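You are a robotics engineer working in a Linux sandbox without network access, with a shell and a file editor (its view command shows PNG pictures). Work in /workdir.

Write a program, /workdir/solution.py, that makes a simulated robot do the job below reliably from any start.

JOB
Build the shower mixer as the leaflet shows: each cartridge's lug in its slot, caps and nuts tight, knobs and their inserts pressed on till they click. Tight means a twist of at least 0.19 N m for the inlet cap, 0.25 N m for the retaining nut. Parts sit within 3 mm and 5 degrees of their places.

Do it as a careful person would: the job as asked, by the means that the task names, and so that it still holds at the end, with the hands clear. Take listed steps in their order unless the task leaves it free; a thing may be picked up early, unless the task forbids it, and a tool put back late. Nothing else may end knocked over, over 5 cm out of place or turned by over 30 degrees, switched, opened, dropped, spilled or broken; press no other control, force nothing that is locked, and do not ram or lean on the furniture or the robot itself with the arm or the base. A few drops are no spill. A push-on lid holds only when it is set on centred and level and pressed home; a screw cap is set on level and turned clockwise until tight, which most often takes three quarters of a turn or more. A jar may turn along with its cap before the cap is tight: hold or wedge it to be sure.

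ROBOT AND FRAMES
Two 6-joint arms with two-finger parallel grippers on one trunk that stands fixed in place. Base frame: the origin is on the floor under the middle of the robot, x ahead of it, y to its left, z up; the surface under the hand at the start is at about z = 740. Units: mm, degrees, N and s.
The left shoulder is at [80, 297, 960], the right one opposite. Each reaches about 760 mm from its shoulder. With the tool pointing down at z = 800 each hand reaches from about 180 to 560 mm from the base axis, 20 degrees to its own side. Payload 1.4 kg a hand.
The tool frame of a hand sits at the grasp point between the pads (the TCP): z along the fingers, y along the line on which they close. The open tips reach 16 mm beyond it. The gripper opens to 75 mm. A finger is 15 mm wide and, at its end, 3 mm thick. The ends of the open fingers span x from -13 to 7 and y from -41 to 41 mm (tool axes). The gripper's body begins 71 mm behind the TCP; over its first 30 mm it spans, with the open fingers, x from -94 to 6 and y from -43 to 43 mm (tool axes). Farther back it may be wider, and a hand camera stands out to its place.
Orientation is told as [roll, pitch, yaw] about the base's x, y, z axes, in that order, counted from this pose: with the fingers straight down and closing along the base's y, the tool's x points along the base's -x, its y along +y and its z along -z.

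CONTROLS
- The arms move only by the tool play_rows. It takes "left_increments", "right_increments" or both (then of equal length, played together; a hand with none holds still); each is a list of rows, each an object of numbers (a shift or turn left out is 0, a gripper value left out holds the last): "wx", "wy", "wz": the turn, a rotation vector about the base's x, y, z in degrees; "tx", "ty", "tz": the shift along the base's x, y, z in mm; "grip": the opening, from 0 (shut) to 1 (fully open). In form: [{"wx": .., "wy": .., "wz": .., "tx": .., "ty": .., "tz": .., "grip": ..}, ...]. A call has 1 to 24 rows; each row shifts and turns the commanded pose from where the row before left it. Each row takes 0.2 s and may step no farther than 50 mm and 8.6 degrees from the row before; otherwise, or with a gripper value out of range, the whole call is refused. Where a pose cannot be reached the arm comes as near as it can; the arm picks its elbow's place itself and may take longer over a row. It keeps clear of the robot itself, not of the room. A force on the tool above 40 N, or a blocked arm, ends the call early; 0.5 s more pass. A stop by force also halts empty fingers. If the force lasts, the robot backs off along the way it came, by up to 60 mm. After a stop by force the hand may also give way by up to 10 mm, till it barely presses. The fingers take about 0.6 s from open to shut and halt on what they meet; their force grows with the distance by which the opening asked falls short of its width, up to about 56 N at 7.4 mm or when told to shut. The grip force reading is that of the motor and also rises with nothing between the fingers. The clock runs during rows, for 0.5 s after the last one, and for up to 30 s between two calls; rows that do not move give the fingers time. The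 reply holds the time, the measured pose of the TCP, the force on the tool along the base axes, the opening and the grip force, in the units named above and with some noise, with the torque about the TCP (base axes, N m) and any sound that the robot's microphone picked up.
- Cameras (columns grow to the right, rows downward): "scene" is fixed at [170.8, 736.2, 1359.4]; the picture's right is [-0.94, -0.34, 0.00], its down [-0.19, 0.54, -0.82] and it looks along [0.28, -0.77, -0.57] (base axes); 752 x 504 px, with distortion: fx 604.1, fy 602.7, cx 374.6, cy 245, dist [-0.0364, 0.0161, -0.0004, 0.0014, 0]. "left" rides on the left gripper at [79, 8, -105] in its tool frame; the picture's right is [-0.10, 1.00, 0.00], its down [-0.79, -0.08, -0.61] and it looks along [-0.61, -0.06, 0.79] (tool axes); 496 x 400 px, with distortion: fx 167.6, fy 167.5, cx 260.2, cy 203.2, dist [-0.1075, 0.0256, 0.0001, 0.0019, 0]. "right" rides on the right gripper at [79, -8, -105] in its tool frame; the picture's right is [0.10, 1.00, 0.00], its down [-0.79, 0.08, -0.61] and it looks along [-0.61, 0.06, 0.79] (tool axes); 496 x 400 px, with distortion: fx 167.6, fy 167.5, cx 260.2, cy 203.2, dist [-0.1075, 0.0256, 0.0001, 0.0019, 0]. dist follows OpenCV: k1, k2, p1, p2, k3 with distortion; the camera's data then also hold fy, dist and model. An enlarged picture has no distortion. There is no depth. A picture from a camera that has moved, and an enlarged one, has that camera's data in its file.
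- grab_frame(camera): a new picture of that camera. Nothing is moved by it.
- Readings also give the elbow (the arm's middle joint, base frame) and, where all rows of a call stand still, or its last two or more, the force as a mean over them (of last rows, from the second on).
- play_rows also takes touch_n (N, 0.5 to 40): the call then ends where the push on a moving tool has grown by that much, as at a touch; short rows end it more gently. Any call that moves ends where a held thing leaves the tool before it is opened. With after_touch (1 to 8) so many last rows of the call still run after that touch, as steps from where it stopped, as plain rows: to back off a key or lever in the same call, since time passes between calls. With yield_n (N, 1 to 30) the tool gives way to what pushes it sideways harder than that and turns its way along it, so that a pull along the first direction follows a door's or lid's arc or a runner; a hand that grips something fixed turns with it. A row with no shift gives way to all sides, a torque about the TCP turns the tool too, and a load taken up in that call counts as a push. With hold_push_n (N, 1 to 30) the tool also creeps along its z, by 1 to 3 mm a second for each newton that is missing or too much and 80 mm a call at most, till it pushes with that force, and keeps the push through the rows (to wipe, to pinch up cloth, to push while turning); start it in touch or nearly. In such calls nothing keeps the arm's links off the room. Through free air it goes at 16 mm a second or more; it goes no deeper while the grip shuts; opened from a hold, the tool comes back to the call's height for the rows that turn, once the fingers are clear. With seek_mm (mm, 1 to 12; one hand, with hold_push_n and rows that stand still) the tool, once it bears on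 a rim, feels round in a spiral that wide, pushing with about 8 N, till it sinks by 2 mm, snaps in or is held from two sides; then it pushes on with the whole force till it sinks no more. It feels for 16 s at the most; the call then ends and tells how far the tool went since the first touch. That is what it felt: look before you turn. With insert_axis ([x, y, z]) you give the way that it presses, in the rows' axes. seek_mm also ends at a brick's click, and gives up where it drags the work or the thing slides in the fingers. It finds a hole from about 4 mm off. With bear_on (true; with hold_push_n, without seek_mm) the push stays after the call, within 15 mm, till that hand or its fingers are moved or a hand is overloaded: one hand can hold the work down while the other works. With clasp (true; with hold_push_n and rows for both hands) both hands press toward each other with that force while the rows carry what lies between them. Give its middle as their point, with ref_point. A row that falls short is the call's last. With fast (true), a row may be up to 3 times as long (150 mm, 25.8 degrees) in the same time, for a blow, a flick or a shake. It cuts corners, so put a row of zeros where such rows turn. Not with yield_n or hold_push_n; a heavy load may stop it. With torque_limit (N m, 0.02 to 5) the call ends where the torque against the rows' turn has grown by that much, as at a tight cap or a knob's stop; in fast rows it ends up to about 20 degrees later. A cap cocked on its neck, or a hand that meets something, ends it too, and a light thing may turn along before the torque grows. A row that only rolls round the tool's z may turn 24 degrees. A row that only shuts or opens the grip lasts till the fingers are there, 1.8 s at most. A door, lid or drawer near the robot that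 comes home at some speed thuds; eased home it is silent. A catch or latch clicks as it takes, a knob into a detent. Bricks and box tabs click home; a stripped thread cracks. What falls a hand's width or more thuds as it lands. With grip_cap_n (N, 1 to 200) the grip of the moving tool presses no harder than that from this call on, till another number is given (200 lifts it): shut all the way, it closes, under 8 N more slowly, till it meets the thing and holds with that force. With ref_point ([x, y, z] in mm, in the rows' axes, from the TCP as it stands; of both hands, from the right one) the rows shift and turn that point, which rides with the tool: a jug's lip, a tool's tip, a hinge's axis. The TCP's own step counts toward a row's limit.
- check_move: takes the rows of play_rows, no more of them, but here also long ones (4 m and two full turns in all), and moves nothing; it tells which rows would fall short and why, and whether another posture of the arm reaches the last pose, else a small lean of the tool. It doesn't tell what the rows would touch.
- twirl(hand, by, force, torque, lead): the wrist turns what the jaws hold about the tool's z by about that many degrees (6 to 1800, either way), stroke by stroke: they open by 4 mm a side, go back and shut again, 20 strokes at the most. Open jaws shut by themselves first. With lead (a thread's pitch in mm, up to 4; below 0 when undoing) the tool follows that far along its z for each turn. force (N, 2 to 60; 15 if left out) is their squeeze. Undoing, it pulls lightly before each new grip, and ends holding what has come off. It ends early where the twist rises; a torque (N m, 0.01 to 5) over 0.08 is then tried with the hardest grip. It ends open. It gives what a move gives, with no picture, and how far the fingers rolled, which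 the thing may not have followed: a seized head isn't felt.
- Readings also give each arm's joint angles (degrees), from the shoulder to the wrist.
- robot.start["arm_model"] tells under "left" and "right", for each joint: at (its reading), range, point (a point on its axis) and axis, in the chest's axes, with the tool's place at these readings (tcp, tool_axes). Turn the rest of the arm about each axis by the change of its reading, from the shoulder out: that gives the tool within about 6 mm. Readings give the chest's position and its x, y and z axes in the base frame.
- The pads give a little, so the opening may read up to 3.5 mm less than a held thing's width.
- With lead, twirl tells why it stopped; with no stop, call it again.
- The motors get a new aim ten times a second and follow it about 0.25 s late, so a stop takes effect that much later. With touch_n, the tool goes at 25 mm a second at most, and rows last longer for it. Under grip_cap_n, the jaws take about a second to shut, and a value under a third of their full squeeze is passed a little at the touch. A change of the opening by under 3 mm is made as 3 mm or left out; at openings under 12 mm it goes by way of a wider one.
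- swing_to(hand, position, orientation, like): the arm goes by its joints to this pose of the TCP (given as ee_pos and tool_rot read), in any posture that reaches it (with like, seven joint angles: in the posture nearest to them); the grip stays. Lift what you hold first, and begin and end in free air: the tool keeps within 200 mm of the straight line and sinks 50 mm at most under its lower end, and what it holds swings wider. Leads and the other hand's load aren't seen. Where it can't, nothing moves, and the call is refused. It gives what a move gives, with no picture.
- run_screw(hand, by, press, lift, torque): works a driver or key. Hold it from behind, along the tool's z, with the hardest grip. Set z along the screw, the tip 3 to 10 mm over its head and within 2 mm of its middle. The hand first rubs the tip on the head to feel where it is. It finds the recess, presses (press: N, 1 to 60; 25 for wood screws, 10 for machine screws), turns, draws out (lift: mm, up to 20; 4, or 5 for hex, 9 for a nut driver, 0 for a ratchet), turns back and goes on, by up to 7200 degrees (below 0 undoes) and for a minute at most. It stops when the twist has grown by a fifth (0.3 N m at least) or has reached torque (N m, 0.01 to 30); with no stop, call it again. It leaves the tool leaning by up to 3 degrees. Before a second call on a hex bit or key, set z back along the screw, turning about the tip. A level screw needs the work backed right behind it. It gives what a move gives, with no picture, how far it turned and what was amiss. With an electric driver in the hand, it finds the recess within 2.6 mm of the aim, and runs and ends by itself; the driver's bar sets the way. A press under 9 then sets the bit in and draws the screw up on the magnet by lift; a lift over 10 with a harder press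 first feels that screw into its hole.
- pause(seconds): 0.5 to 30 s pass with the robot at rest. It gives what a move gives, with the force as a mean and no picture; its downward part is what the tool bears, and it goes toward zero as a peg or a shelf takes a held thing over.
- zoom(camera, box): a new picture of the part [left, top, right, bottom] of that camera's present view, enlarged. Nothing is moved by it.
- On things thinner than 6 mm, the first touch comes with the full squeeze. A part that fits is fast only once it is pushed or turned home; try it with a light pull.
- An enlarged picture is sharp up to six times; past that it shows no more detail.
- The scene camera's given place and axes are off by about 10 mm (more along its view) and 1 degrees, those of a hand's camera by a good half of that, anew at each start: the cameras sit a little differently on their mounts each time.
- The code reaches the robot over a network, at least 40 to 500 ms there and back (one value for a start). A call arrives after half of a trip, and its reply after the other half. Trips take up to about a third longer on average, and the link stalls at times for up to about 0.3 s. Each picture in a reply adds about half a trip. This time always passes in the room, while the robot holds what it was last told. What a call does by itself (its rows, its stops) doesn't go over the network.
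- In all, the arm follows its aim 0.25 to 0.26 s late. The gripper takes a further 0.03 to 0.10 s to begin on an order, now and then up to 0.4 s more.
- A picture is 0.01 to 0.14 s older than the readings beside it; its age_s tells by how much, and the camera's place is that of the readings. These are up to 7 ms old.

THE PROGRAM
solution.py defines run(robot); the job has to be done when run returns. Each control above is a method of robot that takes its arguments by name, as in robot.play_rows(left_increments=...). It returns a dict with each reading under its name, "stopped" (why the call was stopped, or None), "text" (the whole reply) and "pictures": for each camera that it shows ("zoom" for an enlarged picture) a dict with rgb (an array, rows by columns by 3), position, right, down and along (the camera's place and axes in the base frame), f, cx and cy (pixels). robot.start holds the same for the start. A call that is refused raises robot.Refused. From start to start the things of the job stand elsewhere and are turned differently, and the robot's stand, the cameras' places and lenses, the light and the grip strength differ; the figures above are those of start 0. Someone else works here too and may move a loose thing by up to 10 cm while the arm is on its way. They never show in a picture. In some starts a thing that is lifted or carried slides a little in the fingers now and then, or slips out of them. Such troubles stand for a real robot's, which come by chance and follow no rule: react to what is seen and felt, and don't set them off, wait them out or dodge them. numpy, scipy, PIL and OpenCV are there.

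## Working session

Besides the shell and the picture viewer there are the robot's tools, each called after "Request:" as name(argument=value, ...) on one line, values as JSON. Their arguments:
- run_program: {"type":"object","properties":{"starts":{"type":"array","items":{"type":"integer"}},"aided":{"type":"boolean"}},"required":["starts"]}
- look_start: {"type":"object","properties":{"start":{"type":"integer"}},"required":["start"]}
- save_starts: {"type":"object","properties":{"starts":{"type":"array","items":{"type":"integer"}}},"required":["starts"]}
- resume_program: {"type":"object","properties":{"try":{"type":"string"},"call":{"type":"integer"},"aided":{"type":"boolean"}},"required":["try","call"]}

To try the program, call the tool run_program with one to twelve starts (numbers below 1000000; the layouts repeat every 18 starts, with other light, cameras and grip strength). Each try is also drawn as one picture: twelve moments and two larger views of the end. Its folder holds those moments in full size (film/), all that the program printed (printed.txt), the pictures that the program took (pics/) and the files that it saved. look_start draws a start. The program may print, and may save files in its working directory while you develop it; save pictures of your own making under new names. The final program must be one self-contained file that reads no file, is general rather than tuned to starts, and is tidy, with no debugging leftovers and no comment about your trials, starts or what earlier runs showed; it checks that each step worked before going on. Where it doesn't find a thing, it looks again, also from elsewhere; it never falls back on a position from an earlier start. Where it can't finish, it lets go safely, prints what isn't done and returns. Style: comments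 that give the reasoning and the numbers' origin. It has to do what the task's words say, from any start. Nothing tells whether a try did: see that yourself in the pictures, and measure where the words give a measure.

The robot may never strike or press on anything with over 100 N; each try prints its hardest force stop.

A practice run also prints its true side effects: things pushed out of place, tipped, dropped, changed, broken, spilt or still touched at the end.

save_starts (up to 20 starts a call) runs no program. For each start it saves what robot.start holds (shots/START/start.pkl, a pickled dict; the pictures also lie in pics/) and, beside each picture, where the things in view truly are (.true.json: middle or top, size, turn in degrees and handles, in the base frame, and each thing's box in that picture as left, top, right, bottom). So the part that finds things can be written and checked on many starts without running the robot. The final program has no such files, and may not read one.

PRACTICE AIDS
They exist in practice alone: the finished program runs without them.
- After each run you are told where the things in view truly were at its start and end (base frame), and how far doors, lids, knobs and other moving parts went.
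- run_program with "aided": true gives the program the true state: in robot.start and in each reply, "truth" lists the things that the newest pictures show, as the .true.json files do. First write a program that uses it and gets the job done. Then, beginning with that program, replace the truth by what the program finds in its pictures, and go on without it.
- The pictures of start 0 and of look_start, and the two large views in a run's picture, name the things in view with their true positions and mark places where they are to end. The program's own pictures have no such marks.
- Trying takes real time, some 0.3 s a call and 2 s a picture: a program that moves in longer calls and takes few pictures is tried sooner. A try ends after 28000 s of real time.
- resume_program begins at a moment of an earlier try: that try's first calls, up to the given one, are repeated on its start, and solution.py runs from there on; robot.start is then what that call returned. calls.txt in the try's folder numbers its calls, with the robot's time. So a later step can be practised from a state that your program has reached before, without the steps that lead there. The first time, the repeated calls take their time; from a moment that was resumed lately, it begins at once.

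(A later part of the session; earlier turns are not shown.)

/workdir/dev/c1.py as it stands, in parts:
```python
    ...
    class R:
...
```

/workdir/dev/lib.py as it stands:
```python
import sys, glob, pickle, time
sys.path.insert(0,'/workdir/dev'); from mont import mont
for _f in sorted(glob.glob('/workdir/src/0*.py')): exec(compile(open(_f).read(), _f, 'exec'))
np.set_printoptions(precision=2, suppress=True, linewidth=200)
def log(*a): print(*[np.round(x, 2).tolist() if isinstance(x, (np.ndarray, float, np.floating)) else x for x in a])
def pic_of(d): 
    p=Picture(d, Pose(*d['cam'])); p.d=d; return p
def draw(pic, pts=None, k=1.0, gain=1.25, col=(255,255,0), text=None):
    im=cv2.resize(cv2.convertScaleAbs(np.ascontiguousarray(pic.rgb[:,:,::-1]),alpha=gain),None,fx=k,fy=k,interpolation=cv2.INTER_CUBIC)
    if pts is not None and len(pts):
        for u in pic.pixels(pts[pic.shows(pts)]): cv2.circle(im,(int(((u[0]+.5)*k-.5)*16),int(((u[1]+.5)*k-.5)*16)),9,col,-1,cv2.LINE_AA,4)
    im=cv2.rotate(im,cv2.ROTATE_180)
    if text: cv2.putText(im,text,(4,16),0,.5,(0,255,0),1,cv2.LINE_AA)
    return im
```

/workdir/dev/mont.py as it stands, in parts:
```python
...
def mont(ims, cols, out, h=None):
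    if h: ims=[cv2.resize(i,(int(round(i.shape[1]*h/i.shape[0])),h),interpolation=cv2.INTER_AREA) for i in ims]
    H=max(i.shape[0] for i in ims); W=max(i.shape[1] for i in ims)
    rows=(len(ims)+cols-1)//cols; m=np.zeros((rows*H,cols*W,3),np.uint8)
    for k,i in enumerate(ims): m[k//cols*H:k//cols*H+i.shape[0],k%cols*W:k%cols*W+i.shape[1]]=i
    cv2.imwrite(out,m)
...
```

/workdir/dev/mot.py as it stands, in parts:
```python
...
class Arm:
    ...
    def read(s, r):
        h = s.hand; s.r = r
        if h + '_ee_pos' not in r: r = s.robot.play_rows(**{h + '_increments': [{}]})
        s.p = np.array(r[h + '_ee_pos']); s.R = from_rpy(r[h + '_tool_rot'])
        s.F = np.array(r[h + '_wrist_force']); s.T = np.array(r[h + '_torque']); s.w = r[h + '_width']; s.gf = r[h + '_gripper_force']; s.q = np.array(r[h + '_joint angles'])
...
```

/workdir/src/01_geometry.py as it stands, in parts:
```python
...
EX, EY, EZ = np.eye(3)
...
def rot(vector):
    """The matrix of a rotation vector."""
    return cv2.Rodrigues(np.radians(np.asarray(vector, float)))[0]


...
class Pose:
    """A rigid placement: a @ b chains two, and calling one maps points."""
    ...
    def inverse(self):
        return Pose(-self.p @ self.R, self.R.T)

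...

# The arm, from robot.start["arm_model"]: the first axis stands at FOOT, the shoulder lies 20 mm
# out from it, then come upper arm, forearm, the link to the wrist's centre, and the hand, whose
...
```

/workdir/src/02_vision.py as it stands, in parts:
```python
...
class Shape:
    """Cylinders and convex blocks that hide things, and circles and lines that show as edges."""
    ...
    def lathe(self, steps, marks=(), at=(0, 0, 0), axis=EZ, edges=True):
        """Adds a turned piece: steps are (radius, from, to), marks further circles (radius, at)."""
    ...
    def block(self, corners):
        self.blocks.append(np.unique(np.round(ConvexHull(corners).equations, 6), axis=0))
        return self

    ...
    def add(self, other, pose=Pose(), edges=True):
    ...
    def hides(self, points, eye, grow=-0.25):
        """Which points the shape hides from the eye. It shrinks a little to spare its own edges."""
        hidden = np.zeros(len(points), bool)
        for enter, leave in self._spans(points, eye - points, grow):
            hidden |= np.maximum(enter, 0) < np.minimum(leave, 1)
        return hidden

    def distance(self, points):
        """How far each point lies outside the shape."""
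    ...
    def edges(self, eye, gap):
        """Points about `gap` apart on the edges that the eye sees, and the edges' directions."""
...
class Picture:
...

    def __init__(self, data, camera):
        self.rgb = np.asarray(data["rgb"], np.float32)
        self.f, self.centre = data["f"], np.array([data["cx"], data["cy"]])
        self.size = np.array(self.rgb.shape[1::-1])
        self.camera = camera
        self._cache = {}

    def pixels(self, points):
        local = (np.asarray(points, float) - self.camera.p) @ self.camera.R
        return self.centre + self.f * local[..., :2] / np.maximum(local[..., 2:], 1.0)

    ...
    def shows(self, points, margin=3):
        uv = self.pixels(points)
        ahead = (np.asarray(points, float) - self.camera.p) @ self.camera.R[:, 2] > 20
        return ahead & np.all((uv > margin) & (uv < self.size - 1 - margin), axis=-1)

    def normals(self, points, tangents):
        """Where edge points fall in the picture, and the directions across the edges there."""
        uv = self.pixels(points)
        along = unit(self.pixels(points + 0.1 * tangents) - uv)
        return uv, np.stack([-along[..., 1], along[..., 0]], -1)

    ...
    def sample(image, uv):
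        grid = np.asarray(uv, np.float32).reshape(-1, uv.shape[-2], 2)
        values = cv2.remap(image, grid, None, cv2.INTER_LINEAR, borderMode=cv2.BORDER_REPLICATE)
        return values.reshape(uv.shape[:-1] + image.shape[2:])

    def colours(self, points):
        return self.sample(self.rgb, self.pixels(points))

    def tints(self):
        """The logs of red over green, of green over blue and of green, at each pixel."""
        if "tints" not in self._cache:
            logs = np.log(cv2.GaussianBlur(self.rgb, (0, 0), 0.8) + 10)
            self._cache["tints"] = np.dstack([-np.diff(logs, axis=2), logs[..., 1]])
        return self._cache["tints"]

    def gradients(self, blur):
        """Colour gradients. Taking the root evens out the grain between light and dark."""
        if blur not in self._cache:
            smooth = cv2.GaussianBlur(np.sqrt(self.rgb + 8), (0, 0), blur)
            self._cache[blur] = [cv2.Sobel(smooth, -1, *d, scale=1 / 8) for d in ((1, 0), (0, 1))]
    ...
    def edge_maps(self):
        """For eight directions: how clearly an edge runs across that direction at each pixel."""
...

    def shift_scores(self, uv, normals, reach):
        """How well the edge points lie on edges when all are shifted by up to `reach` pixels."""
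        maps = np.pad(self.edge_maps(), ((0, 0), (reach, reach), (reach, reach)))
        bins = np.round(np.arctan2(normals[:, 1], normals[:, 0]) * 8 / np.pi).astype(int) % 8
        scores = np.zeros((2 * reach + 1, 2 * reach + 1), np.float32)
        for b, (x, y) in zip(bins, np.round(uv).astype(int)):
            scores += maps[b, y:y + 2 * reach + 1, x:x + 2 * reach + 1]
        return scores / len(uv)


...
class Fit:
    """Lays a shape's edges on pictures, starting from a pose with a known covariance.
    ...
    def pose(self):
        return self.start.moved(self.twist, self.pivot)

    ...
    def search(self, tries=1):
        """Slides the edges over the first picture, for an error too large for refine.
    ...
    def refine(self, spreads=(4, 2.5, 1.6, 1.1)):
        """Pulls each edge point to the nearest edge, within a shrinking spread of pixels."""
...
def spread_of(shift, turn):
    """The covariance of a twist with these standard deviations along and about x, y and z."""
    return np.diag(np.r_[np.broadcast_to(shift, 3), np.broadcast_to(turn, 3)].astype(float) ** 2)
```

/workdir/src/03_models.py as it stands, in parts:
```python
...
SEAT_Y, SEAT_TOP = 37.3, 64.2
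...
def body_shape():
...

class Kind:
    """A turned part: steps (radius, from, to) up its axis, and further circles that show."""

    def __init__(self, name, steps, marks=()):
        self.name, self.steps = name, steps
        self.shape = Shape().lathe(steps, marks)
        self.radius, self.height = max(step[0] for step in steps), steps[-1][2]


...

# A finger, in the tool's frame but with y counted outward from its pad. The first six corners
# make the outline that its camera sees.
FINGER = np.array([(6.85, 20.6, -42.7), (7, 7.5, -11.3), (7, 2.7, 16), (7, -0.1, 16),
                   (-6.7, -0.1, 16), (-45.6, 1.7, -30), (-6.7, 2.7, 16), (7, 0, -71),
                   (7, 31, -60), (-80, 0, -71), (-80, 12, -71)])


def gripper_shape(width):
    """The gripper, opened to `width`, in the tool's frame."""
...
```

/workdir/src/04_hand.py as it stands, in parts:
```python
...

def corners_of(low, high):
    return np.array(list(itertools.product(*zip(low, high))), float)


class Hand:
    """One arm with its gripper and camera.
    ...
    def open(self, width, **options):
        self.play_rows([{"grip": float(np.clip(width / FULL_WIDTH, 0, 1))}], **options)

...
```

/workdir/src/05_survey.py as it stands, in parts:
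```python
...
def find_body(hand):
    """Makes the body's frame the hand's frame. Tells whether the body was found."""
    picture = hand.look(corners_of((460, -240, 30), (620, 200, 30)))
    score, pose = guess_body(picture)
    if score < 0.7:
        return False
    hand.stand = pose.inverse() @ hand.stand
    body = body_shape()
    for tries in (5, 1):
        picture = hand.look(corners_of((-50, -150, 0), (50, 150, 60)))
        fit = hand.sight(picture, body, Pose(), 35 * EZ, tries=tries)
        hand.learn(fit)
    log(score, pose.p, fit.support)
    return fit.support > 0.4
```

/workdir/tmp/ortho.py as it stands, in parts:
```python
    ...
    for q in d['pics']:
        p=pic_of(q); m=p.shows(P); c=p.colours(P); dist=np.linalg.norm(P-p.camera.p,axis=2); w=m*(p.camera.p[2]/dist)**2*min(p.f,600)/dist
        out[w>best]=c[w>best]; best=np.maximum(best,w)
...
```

View /workdir/tmp/a.png

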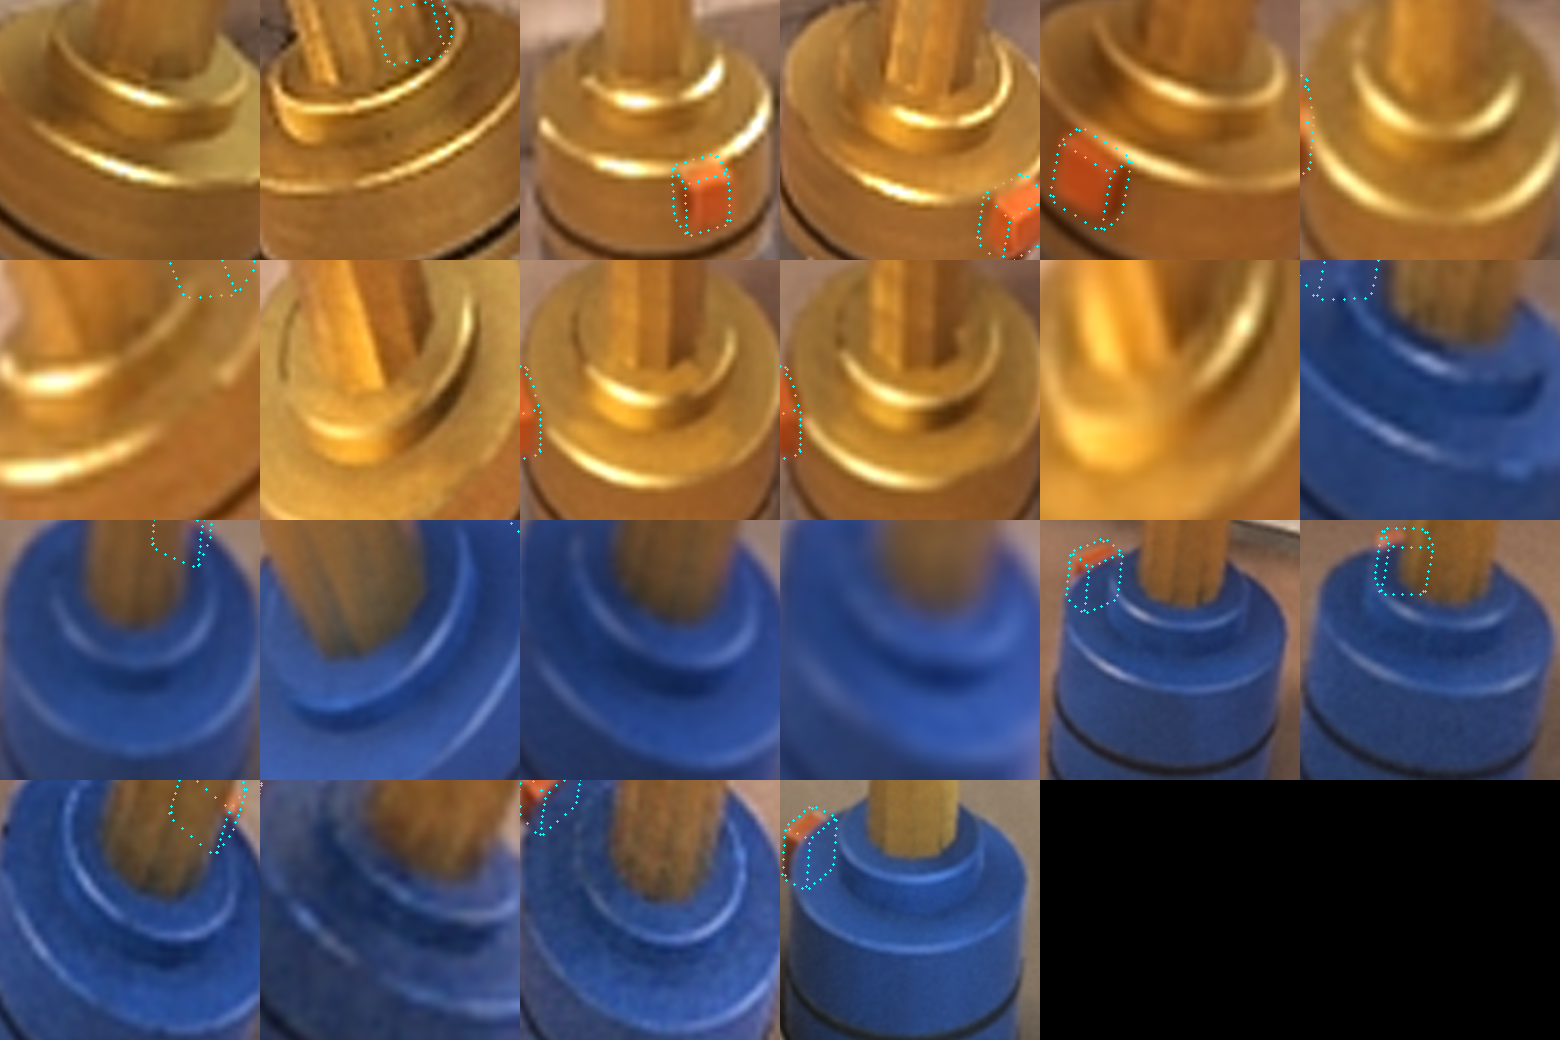

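```bash
cd /workdir; mkdir -p old; cp -r src old/src_a; python3 - <<'E'
import re
s=open('src/03_models.py').read()
a=s.index('class Kind:'); b=s.index('# A finger, in the tool')
new='''def furniture_shape():
    """What stands round the work: the leaning leaflet, and the higher table on the left."""
    leaflet = [(x, y, z) for y in (-215, 215) for x, z in ((104, 0), (250, 270), (320, 0))]
    return Shape().block(np.array(leaflet, float)).box((-55, 360, 0), (600, 900, 195), edges=False)


def on_table(points, margin=0.0):
    """Whether points lie on the table's top, and neither under the body nor behind the leaflet."""
    x, y = points[..., 0], np.abs(points[..., 1])
    return ((x > -285 + margin) & (x < 190) & (y < 340 - margin)
            & ((np.abs(x - 2) > 48 + margin) | (y > 137 + margin))
            & ((x < 108 - margin) | (y > 205 + margin)))


class Kind:
    """A sort of part.

    steps: (radius, from, to) up its axis. marks: further circles (radius, at) that show.
    patch: a circle on it whose colour tells it from others, and colour: the ranges in which that
    patch's tints lie, over those of the table's wood. hold: how far above its foot the fingertips
    end, which is as low as leaves free what has to go into its place.
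    """

    def __init__(self, name, steps, marks, patch, colour, hold, squeeze=200):
        self.name, self.shape = name, Shape().lathe(steps, marks)
        self.radius, self.height = max(step[0] for step in steps), steps[-1][2]
        self.width = 2 * max(r for r, _, top in steps if top > hold)
        self.hold, self.squeeze, self.colour = hold, squeeze, np.array(colour)
        angles = np.arange(16)[:, None] * np.pi / 8
        self.patch = patch[0] * (np.cos(angles) * EX + np.sin(angles) * EY) + patch[1] * EZ

    @property
    def opening(self):
        return self.width + 16

    def likeness(self, tints):
        """From 0 to 1. Shadows change the brightness far more than the hue."""
        beyond = np.maximum(np.maximum(self.colour[:, 0] - tints, tints - self.colour[:, 1]), 0)
        return np.exp(-0.5 * ((beyond / (0.08, 0.08, 0.3)) ** 2).sum(-1))


BRASS = (-0.1, 0.25), (0.3, 0.65), (-0.6, 0.9)
BLUE = (-0.75, -0.28), (-0.95, -0.45), (-0.8, 0.2)
INSERT = [(8.5, 0, 7), (13, 7, 13.3), (10.4, 13.3, 15.8)]

# The thin plastic of valve and filter gets about half of the full squeeze.
VALVE = Kind("check valve", [(8, 0, 15)], [(5.5, 15), (8, 3.7), (8, 5.3)],
             (3, 15), [(-1.2, -0.55), (0.1, 0.55), (-0.4, 0.4)], 8, squeeze=30)
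FILTER = Kind("inlet filter", [(7.9, 0, 12.9), (6.6, 12.9, 14)], [],
              (3, 14), [(-0.28, -0.1), (-0.28, -0.1), (-0.5, 0.3)], 7.5, squeeze=30)
CAP = Kind("inlet cap", [(14.8, 0, 19.4)], [(14.8, 6.8)], (8, 19.4), BRASS, 7)
THERMOSTAT = Kind("thermostatic cartridge", [(13, 0, 37.5), (7.8, 37.5, 42), (4.9, 42, 80)],
                  [(13, 3.1), (13, 5), (13, 24), (13, 26)], (13, 31), BRASS, 50)
DIVERTER = Kind("diverter cartridge", [(13, 0, 26), (7.6, 26, 30.5), (4.9, 30.5, 68)],
                [(13, 4), (13, 5.7), (13, 13), (13, 14.7)], (13, 20), BLUE, 38)
NUT = Kind("retaining nut", [(19.2, 0, 12.7)], [(8.6, 12.7), (19.2, 6.7)], (14, 12.7), BRASS, 5)
RING = Kind("temperature stop ring", [(11.7, 0, 10.9)], [(6, 10.9)],
            (9, 10.9), [(-0.08, 0.15), (0.8, 1.8), (-0.1, 0.7)], 4)
SLEEVE = Kind("trim sleeve", [(24.5, 0, 25.8), (22.5, 25.8, 41.7)], [(20, 41.7)],
              (10, 41.7), [(-0.1, 0.1), (-0.1, 0.1), (-1.4, -0.4)], 28)
HEAT_KNOB = Kind("temperature knob", [(20.8, 0, 31.6)], [(10.4, 31.6), (20.8, 14.6), (20.8, 24.8)],
                 (15.5, 31.6), [(-0.25, 0.03), (-0.25, 0.03), (-0.45, 0.9)], 12)
FLOW_KNOB = Kind("flow knob", [(20.8, 0, 26)], [(10.4, 26)],
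                 (15.5, 26), [(-0.22, -0.04), (-0.22, -0.04), (-1.4, -0.75)], 10)
RED_INSERT = Kind("red knob insert", INSERT, [],
                  (6, 15.8), [(0.65, 1.2), (-0.2, 0.05), (-1.1, -0.3)], 7.5)
BLUE_INSERT = Kind("blue knob insert", INSERT, [], (6, 15.8), BLUE, 7.5)

# The plate mirrors anything, so it has no colour. It is too long to span and too wide to reach
# across, and is held by the web between its holes, with a finger in each.
PLATE = Kind("face plate", [(13.3, 0, 9)], [], (0, 9), [(-9, 9)] * 3, 5)
PLATE.shape, PLATE.radius = Shape().box((-30, -116, 0), (30, 116, 9)), 120
PLATE.shape.circles += [(np.array([0, y, 9]), EZ, 23.3) for y in (SEAT_Y, -SEAT_Y)]

'''
s=s[:a]+new+s[b:]
s=s.rstrip()+'''


def hand_balls(width):
    """The hand as balls (x, y, z, radius) in the tool's frame, to keep it clear of things.

    The camera's count 5 mm larger than they are, since its place on the hand is less sure.
    """
    finger = np.array([a + share * (b - a)
                       for a, b in FINGER[[(0, 1), (1, 2), (2, 6), (6, 5), (1, 5), (0, 5), (0, 8),
                                           (3, 4), (4, 5), (5, 9), (8, 10), (3, 7)]]
                       for share in (0, 0.25, 0.5, 0.75)]) + EY * width / 2
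    balls = [np.c_[finger * (1, side, 1), np.zeros(len(finger))] for side in (1, -1)]
    balls += [(x, y, -86, 19) for x in (-76, -44, -12) for y in (-26, 0, 26)]
    balls += [(-43, 0, -125, 33), (-43, 0, -170, 45), (-43, 0, -220, 50)]
    balls += [(10, 0, -128, 14), (35, 0, -124, 14), (60, 0, -120, 16), (86, 0, -114, 27)]
    return np.vstack(balls)


'''
s=s.replace("FINGER[[(0, 1), (1, 2), (2, 6), (6, 5), (1, 5), (0, 5), (0, 8),\n                                           (3, 4), (4, 5), (5, 9), (8, 10), (3, 7)]]","FINGER[FINGER_EDGES]").replace("(7, 31, -60), (-80, 0, -71), (-80, 12, -71)])\n","(7, 31, -60), (-80, 0, -71), (-80, 12, -71)])\nFINGER_EDGES = np.array([(0, 1), (1, 2), (2, 6), (6, 5), (1, 5), (0, 5), (0, 8), (3, 4), (4, 5),\n                         (5, 9), (8, 10), (3, 7)])\n")
open('src/03_models.py','w').write(s)

s=open('src/02_vision.py').read()
s=s.replace('''    def __init__(self, data, camera):
        self.rgb''','''    def __init__(self, data, camera, wood=(0, 0, 0)):
        self.rgb''').replace("        self.camera = camera\n","        self.camera, self.wood = camera, wood\n")
s=s.replace('''    def colours(self, points):
        return self.sample(self.rgb, self.pixels(points))

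''','')
s=s.replace('''        return self._cache["tints"]
''','''        return self._cache["tints"]

    def tints_at(self, points):
        """Taken over those of the table's wood, so that the camera's colour cast drops out."""
        return self.sample(self.tints(), self.pixels(points)) - self.wood
''')
s=s.replace('''    def shift_scores(self, uv, normals, reach):''','''    def place_scores(self, points, tangents, shifts):
        """How well the edge points lie on edges when all are moved by each of the shifts."""
        bins = self._bins(self.normals(points, tangents)[1])
        local = ((points - self.camera.p) @ self.camera.R)[:, None] + shifts @ self.camera.R
        uv = np.rint(self.centre + self.f * local[..., :2] / local[..., 2:]).astype(int)
        uv = np.clip(uv, 0, self.size - 1)
        return self.edge_maps()[bins[:, None], uv[..., 1], uv[..., 0]].mean(0)

    @staticmethod
    def _bins(normals):
        return np.round(np.arctan2(normals[:, 1], normals[:, 0]) * 8 / np.pi).astype(int) % 8

    def shift_scores(self, uv, normals, reach):''')
s=s.replace('''        bins = np.round(np.arctan2(normals[:, 1], normals[:, 0]) * 8 / np.pi).astype(int) % 8
        scores = np.zeros((2 * reach + 1, 2 * reach + 1), np.float32)
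        for b, (x, y) in zip(bins, np.round(uv).astype(int)):''','''        scores = np.zeros((2 * reach + 1, 2 * reach + 1), np.float32)
        for b, (x, y) in zip(self._bins(normals), np.round(uv).astype(int)):''')
open('src/02_vision.py','w').write(s)

s=open('src/05_survey.py').read()
s=s.replace("    log(score, pose.p, fit.support)\n","    log('body', score, pose.p, fit.support)  #D\n")
s=s.rstrip()+'''


class Part:
    """A part and where it is. A sighting of one also tells how sure it is and from where."""

    def __init__(self, kind, pose, sure=1.0, eye=None):
        self.kind, self.pose, self.sure, self.eye = kind, pose, sure, eye

    def box(self, margin=0.0):
        """The corners of a box round it, to aim a picture at."""
        half = np.array([30, 116] if self.kind is PLATE else [self.kind.radius] * 2) + margin
        return self.pose(corners_of(np.r_[-half, 0], np.r_[half, self.kind.height]))


def shape_of(parts, edges=True):
    shape = Shape()
    for part in parts:
        shape.add(part.kind.shape, part.pose, edges)
    return shape


SURE = 0.42     # a part's own edges rate 0.5 to 0.8; knots, shadows and other parts stay below this


def share_in_view(picture, part, cover):
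    eye = picture.camera.p
    points = part.pose(part.kind.shape.edges(part.pose.inverse()(eye), 3)[0])
    return np.mean(picture.shows(points) & ~cover.hides(points, eye))


def colour_match(picture, part, cover):
    eye, kind = picture.camera.p, part.kind
    points = part.pose(kind.patch[~kind.shape.hides(kind.patch, part.pose.inverse()(eye))])
    points = points[picture.shows(points) & ~cover.hides(points, eye)]
    if kind is PLATE or len(points) == 0:
        return float(kind is PLATE)
    return kind.likeness(np.median(picture.tints_at(points), axis=0))


def sighting(picture, kind, pose, cover):
    """How sure it is that such a part stands about there, by its edges and by its colour."""
    fit = Fit([picture], kind.shape, pose, spread_of((2, 2, 0.5), (0.5, 0.5, 2)), pose.p, cover)
    part = Part(kind, fit.search().refine((2.5, 1.6, 1.1)).pose, eye=picture.camera.p)
    needed = 0.6 if kind is PLATE else 0.85
    part.sure = (fit.support * colour_match(picture, part, cover)
                 * min(1.0, share_in_view(picture, part, cover) / needed))
    return part


def likely_spots(picture, kind, shape):
    """The four places on the table where the shape's edges show best, the colour being right."""
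    cell, eye, found = 30, picture.camera.p, []
    centres = np.mgrid[-270:190:cell, -330:331:cell, 0:1].reshape(3, -1).T.astype(float)
    shifts = np.mgrid[-cell / 2:cell / 2:1.25, -cell / 2:cell / 2:1.25, 0:1].reshape(3, -1).T
    for centre in centres[picture.shows(centres + kind.height / 2 * EZ, -30)]:
        spots = centre + shifts
        patches = spots + kind.patch[np.argmax(kind.patch @ (eye - centre))]
        fits = (on_table(spots, 4) & picture.shows(patches)
                & (kind.likeness(picture.tints_at(patches)) > 0.3))
        if fits.any():
            points, tangents = shape.edges(eye - centre, 4)
            scores = picture.place_scores(points + centre, tangents, shifts[fits])
            found.append((scores.max(), spots[fits][scores.argmax()]))
    found.sort(key=lambda entry: -entry[0])
    return [spot for score, spot in found[:4] if score > 0.25]


def plate_poses(picture):
    """Finds one of the plate's holes, then turns the plate about it till the rest fits too."""
    hole = Shape()
    hole.circles.append((PLATE.height * EZ, EZ, PLATE.shape.circles[0][2]))
    points, tangents = PLATE.shape.edges(1e4 * EZ, 6)
    for spot in likely_spots(picture, PLATE, hole)[:2]:
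        poses = [Pose(spot, rot(yaw * EZ)) @ Pose(SEAT_Y * EY) for yaw in range(360)]
        scores = [picture.place_scores(pose(points), tangents @ pose.R.T, np.zeros((1, 3)))[0]
                  * picture.shows(pose(points)).mean() for pose in poses]
        yield poses[int(np.argmax(scores))]


def sightings(picture, kinds, cover):
    """Everything in the picture that may be a part of one of these kinds, standing on the table."""
    found = []
    for kind in kinds:
        poses = (plate_poses(picture) if kind is PLATE
                 else map(Pose, likely_spots(picture, kind, kind.shape)))
        found += [sighting(picture, kind, pose, cover) for pose in poses]
    return [part for part in found if part.sure > SURE]


def choose_parts(seen, wanted, known):
    """The surest sightings for the kinds wanted that are not just other parts, seen once more."""
    chosen, wanted = [], list(wanted)
    for part in sorted(seen, key=lambda part: -part.sure):
        others = shape_of(known + chosen)
        middle = part.pose(part.kind.height / 2 * EZ)[None]
        top = part.pose(part.kind.patch.mean(0))[None]
        room = 10 if part.kind is PLATE else part.kind.radius - 3
        if (part.kind in wanted and others.distance(middle * (1, 1, 0) + 4 * EZ)[0] > room
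                and not others.hides(top, part.eye)[0]):
            part.pose = upright(part.pose.p * (1, 1, 0), yaw_of(part.pose))
            chosen.append(part)
            wanted.remove(part.kind)
    return chosen


'''
open('src/05_survey.py','w').write(s)

s=open('src/01_geometry.py').read()
s=s.replace('''# The arm, from robot.start''','''def upright(p, yaw=0.0):
    return Pose(p, rot(yaw * EZ))


def yaw_of(pose):
    """The heading of a part or of the tool: both have their y axis level and to their left."""
    return np.degrees(np.arctan2(-pose.R[0, 1], pose.R[1, 1]))


def tilt_of(pose):
    return np.degrees(np.arccos(np.clip(pose.R[2, 2], -1, 1)))


def corners_of(low, high):
    return np.array(list(itertools.product(*zip(low, high))), float)


# The arm, from robot.start''')
open('src/01_geometry.py','w').write(s)
s=open('src/04_hand.py').read()
s=s.replace('''def corners_of(low, high):
    return np.array(list(itertools.product(*zip(low, high))), float)


''','')
open('src/04_hand.py','w').write(s)
E
sed -i 's/c=p.colours(P)/c=p.sample(p.rgb,p.pixels(P))/' tmp/ortho.py
cat > tmp/det3.py <<'E'
import sys; sys.path.insert(0,'/workdir/dev')
from lib import *
BODY=body_shape()
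ALL=[VALVE,VALVE,FILTER,FILTER,CAP,CAP,THERMOSTAT,DIVERTER,NUT,NUT,RING,SLEEVE,SLEEVE,PLATE,HEAT_KNOB,FLOW_KNOB,RED_INSERT,BLUE_INSERT]
for s in map(int,sys.argv[1:]):
    d=pickle.load(open(f'/workdir/runs/033_start{s}/data.pkl','rb')); t0=time.time(); seen=[]; wood={}
    for q in d['pics']:
        if 'body' in q['tag']: continue
        p=pic_of(q)
        g=np.mgrid[-270:100:8,-330:330:8,0:1].reshape(3,-1).T.astype(float); g=g[on_table(g)&p.shows(g)]
        wood.setdefault(q['side'],[]).append(p.tints_at(g))
    for q in d['pics']:
        if 'body' in q['tag']: continue
        p=pic_of(q); p.wood=np.median(np.vstack(wood[q['side']]),axis=0)
        cover=Shape().add(BODY,edges=False).add(gripper_shape(q['w']),Pose(*q['tool']),edges=False)
        seen+=sightings(p,set(ALL),cover)
    parts=choose_parts(seen,ALL,[]); S=Pose(*d['stand_left']); T=[(t['name'],S(t['centre'])) for t in d['truth'].values()]
    miss=list(ALL); txt=''
    for p in parts:
        miss.remove(p.kind); near=min(T,key=lambda t:np.linalg.norm((t[1]-p.pose.p)[:2])); dist=np.linalg.norm((near[1]-p.pose.p)[:2])
        if not(dist<15 and near[0] in p.kind.name) or p.sure<.55: txt+=f' | {p.kind.name} {p.sure:.2f} {p.pose.p[:2].round()} near {near[0]} {dist:.0f}'
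    extra=[p for p in choose_parts(seen,ALL*2,parts)]
    print(s,round(time.time()-t0),'missing',[k.name for k in miss],txt,'EXTRA',[(p.kind.name,round(p.sure,2),p.pose.p[:2].round()) for p in extra])
    pickle.dump([(p.kind.name,p.pose.p,yaw_of(p.pose)) for p in parts],open(f'/workdir/tmp/parts{s}.pkl','wb'))
E
export OMP_NUM_THREADS=1; (python3 tmp/det3.py 1 3 5 8 &  python3 tmp/det3.py 12 13 14 15 16; wait)
```

```text
1 29 missing []  | check valve 0.76 [-14. 294.] near check valve 18 | retaining nut 0.75 [ 73. 243.] near retaining nut 16 | blue knob insert 0.69 [ -19. -297.] near retaining nut 92 | flow knob 0.69 [-237. -196.] near diverter cartridge 95 | thermostatic cartridge 0.68 [ 99. 306.] near thermostatic cartridge 19 | temperature knob 0.66 [-75. 254.] near temperature knob 15 | trim sleeve 0.64 [-199.  267.] near trim sleeve 16 EXTRA [('face plate', np.float64(0.44), array([ 87., -79.]))]
3 27 missing []  | retaining nut 0.76 [-88. 162.] near retaining nut 16 | check valve 0.76 [ 56. 260.] near check valve 21 | temperature stop ring 0.76 [ 55. 179.] near temperature stop ring 20 | diverter cartridge 0.73 [ 109. -256.] near diverter cartridge 17 | inlet filter 0.73 [-94. 219.] near inlet filter 19 | flow knob 0.73 [-101. -271.] near trim sleeve 81 | trim sleeve 0.69 [-17. 216.] near trim sleeve 15 | red knob insert 0.68 [-213.  175.] near knob insert 16 | blue knob insert 0.65 [-184. -166.] near inlet cap 77 | temperature knob 0.60 [-156.  248.] near temperature knob 20 EXTRA [('inlet filter', np.float64(0.52), array([-109.,  213.]))]
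5 27 missing []  | flow knob 0.66 [-218. -273.] near inlet filter 64 | blue knob insert 0.65 [-225.   82.] near inlet filter 69 | trim sleeve 0.56 [128. 301.] near trim sleeve 17 EXTRA []
8 32 missing ['temperature knob']  | flow knob 0.75 [ -29. -253.] near trim sleeve 94 | diverter cartridge 0.72 [  59. -204.] near diverter cartridge 17 | inlet cap 0.72 [-147. -286.] near inlet cap 17 | inlet cap 0.72 [79. -5.] near thermostatic cartridge 16 | blue knob insert 0.71 [-230. -252.] near inlet filter 62 | inlet filter 0.66 [-103.  240.] near temperature knob 21 EXTRA [('inlet cap', np.float64(0.71), array([-247.,  -53.])), ('inlet filter', np.float64(0.66), array([-189., -224.])), ('inlet filter', np.float64(0.5), array([-104.,  225.]))]
12 28 missing []  | retaining nut 0.74 [-71. 300.] near retaining nut 19 | temperature stop ring 0.72 [133. 293.] near temperature stop ring 24 | flow knob 0.68 [   6. -200.] near retaining nut 67 | blue knob insert 0.65 [-216.  -55.] near thermostatic cartridge 81 | trim sleeve 0.64 [ 11. 232.] near trim sleeve 18 | temperature knob 0.60 [-121.  216.] near temperature knob 19 | trim sleeve 0.52 [-263. -281.] near trim sleeve 3 EXTRA [('inlet filter', np.float64(0.55), array([-127., -166.])), ('inlet filter', np.float64(0.51), array([ -66., -278.])), ('blue knob insert', np.float64(0.46), array([  80., -255.]))]
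13 24 missing []  | flow knob 0.74 [ -63. -247.] near trim sleeve 115 | blue knob insert 0.63 [-151. -252.] near diverter cartridge 60 | temperature knob 0.48 [134. 278.] near temperature knob 10 EXTRA []
14 30 missing ['trim sleeve', 'flow knob']  | check valve 0.78 [-198.   22.] near check valve 16 | retaining nut 0.75 [  43. -283.] near retaining nut 23 | diverter cartridge 0.75 [-104. -244.] near diverter cartridge 23 | inlet cap 0.73 [-200.  -72.] near inlet cap 19 | red knob insert 0.72 [-207.  229.] near knob insert 17 | trim sleeve 0.71 [   8. -201.] near trim sleeve 20 | inlet cap 0.71 [-228. -151.] near inlet cap 20 | blue knob insert 0.69 [-224. -219.] near inlet cap 86 | temperature knob 0.68 [ -7. 200.] near trim sleeve 20 | inlet filter 0.65 [-101. -298.] near inlet filter 24 EXTRA [('inlet filter', np.float64(0.63), array([-203.,   79.])), ('temperature knob', np.float64(0.63), array([-53., 274.])), ('inlet filter', np.float64(0.56), array([ 16., 333.])), ('face plate', np.float64(0.51), array([ 10., 256.])), ('face plate', np.float64(0.47), array([  78., -186.]))]
15 30 missing []  | flow knob 0.71 [-150. -293.] near retaining nut 83 | trim sleeve 0.67 [ -24. -290.] near trim sleeve 15 | blue knob insert 0.64 [-237.   48.] near trim sleeve 94 EXTRA [('inlet filter', np.float64(0.57), array([-158.,  259.]))]
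16 30 missing []  | blue knob insert 0.72 [ -99. -255.] near inlet filter 91 | inlet filter 0.61 [-190. -311.] near inlet filter 18 | flow knob 0.50 [  33. -293.] near inlet filter 205 EXTRA [('inlet filter', np.float64(0.61), array([-186.,  166.])), ('face plate', np.float64(0.43), array([ 87., 143.]))]
```

```bash
cd /workdir; cat > tmp/det4.py <<'E'
import sys; sys.path.insert(0,'/workdir/dev')
from lib import *
BODY=body_shape(); ims=[]
for s,K,xy in ((8,FILTER,(-103,240)),(8,FILTER,(-189,-224)),(8,CAP,(79,-5)),(14,HEAT_KNOB,(-7,200)),(14,FILTER,(-203,79)),(14,FILTER,(16,333)),(14,FILTER,(-101,-298)),(12,FILTER,(-127,-166)),(12,FILTER,(-66,-278)),(16,FILTER,(-186,166)),(16,FILTER,(-190,-311)),(15,FILTER,(-158,259)),(16,FLOW_KNOB,(33,-293)),(13,HEAT_KNOB,(134,278))):
    d=pickle.load(open(f'/workdir/runs/033_start{s}/data.pkl','rb')); n=0
    for q in d['pics']:
        p=pic_of(q); c=np.r_[xy,0.]
        if 'body' in q['tag'] or not p.shows(c+5*EZ,10): continue
        p.wood=np.median(p.tints(),axis=(0,1))
        cover=Shape().add(BODY,edges=False).add(gripper_shape(q['w']),Pose(*q['tool']),edges=False)
        part=sighting(p,K,Pose(c),cover); u=p.pixels(c+K.height/2*EZ); k=3*np.linalg.norm(c-p.camera.p)/p.f; M=np.array([[-k,0,100+k*u[0]],[0,-k,100+k*u[1]]])
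        im=cv2.warpAffine(cv2.convertScaleAbs(p.rgb[:,:,::-1].copy(),alpha=1.4),M,(200,200),flags=cv2.INTER_CUBIC)
        for w in p.pixels(part.pose(K.shape.edges(part.pose.inverse()(p.camera.p),2.)[0]))@M[:,:2].T+M[:,2]: cv2.circle(im,(int(w[0]),int(w[1])),0,(255,255,0),-1)
        cv2.putText(im,f'{s} {xy} {part.sure:.2f}',(2,14),0,.45,(0,255,0)); ims.append(im)
mont(ims,8,'/workdir/tmp/a.png')
E
python3 tmp/det4.py
```

```text
(no output)
```

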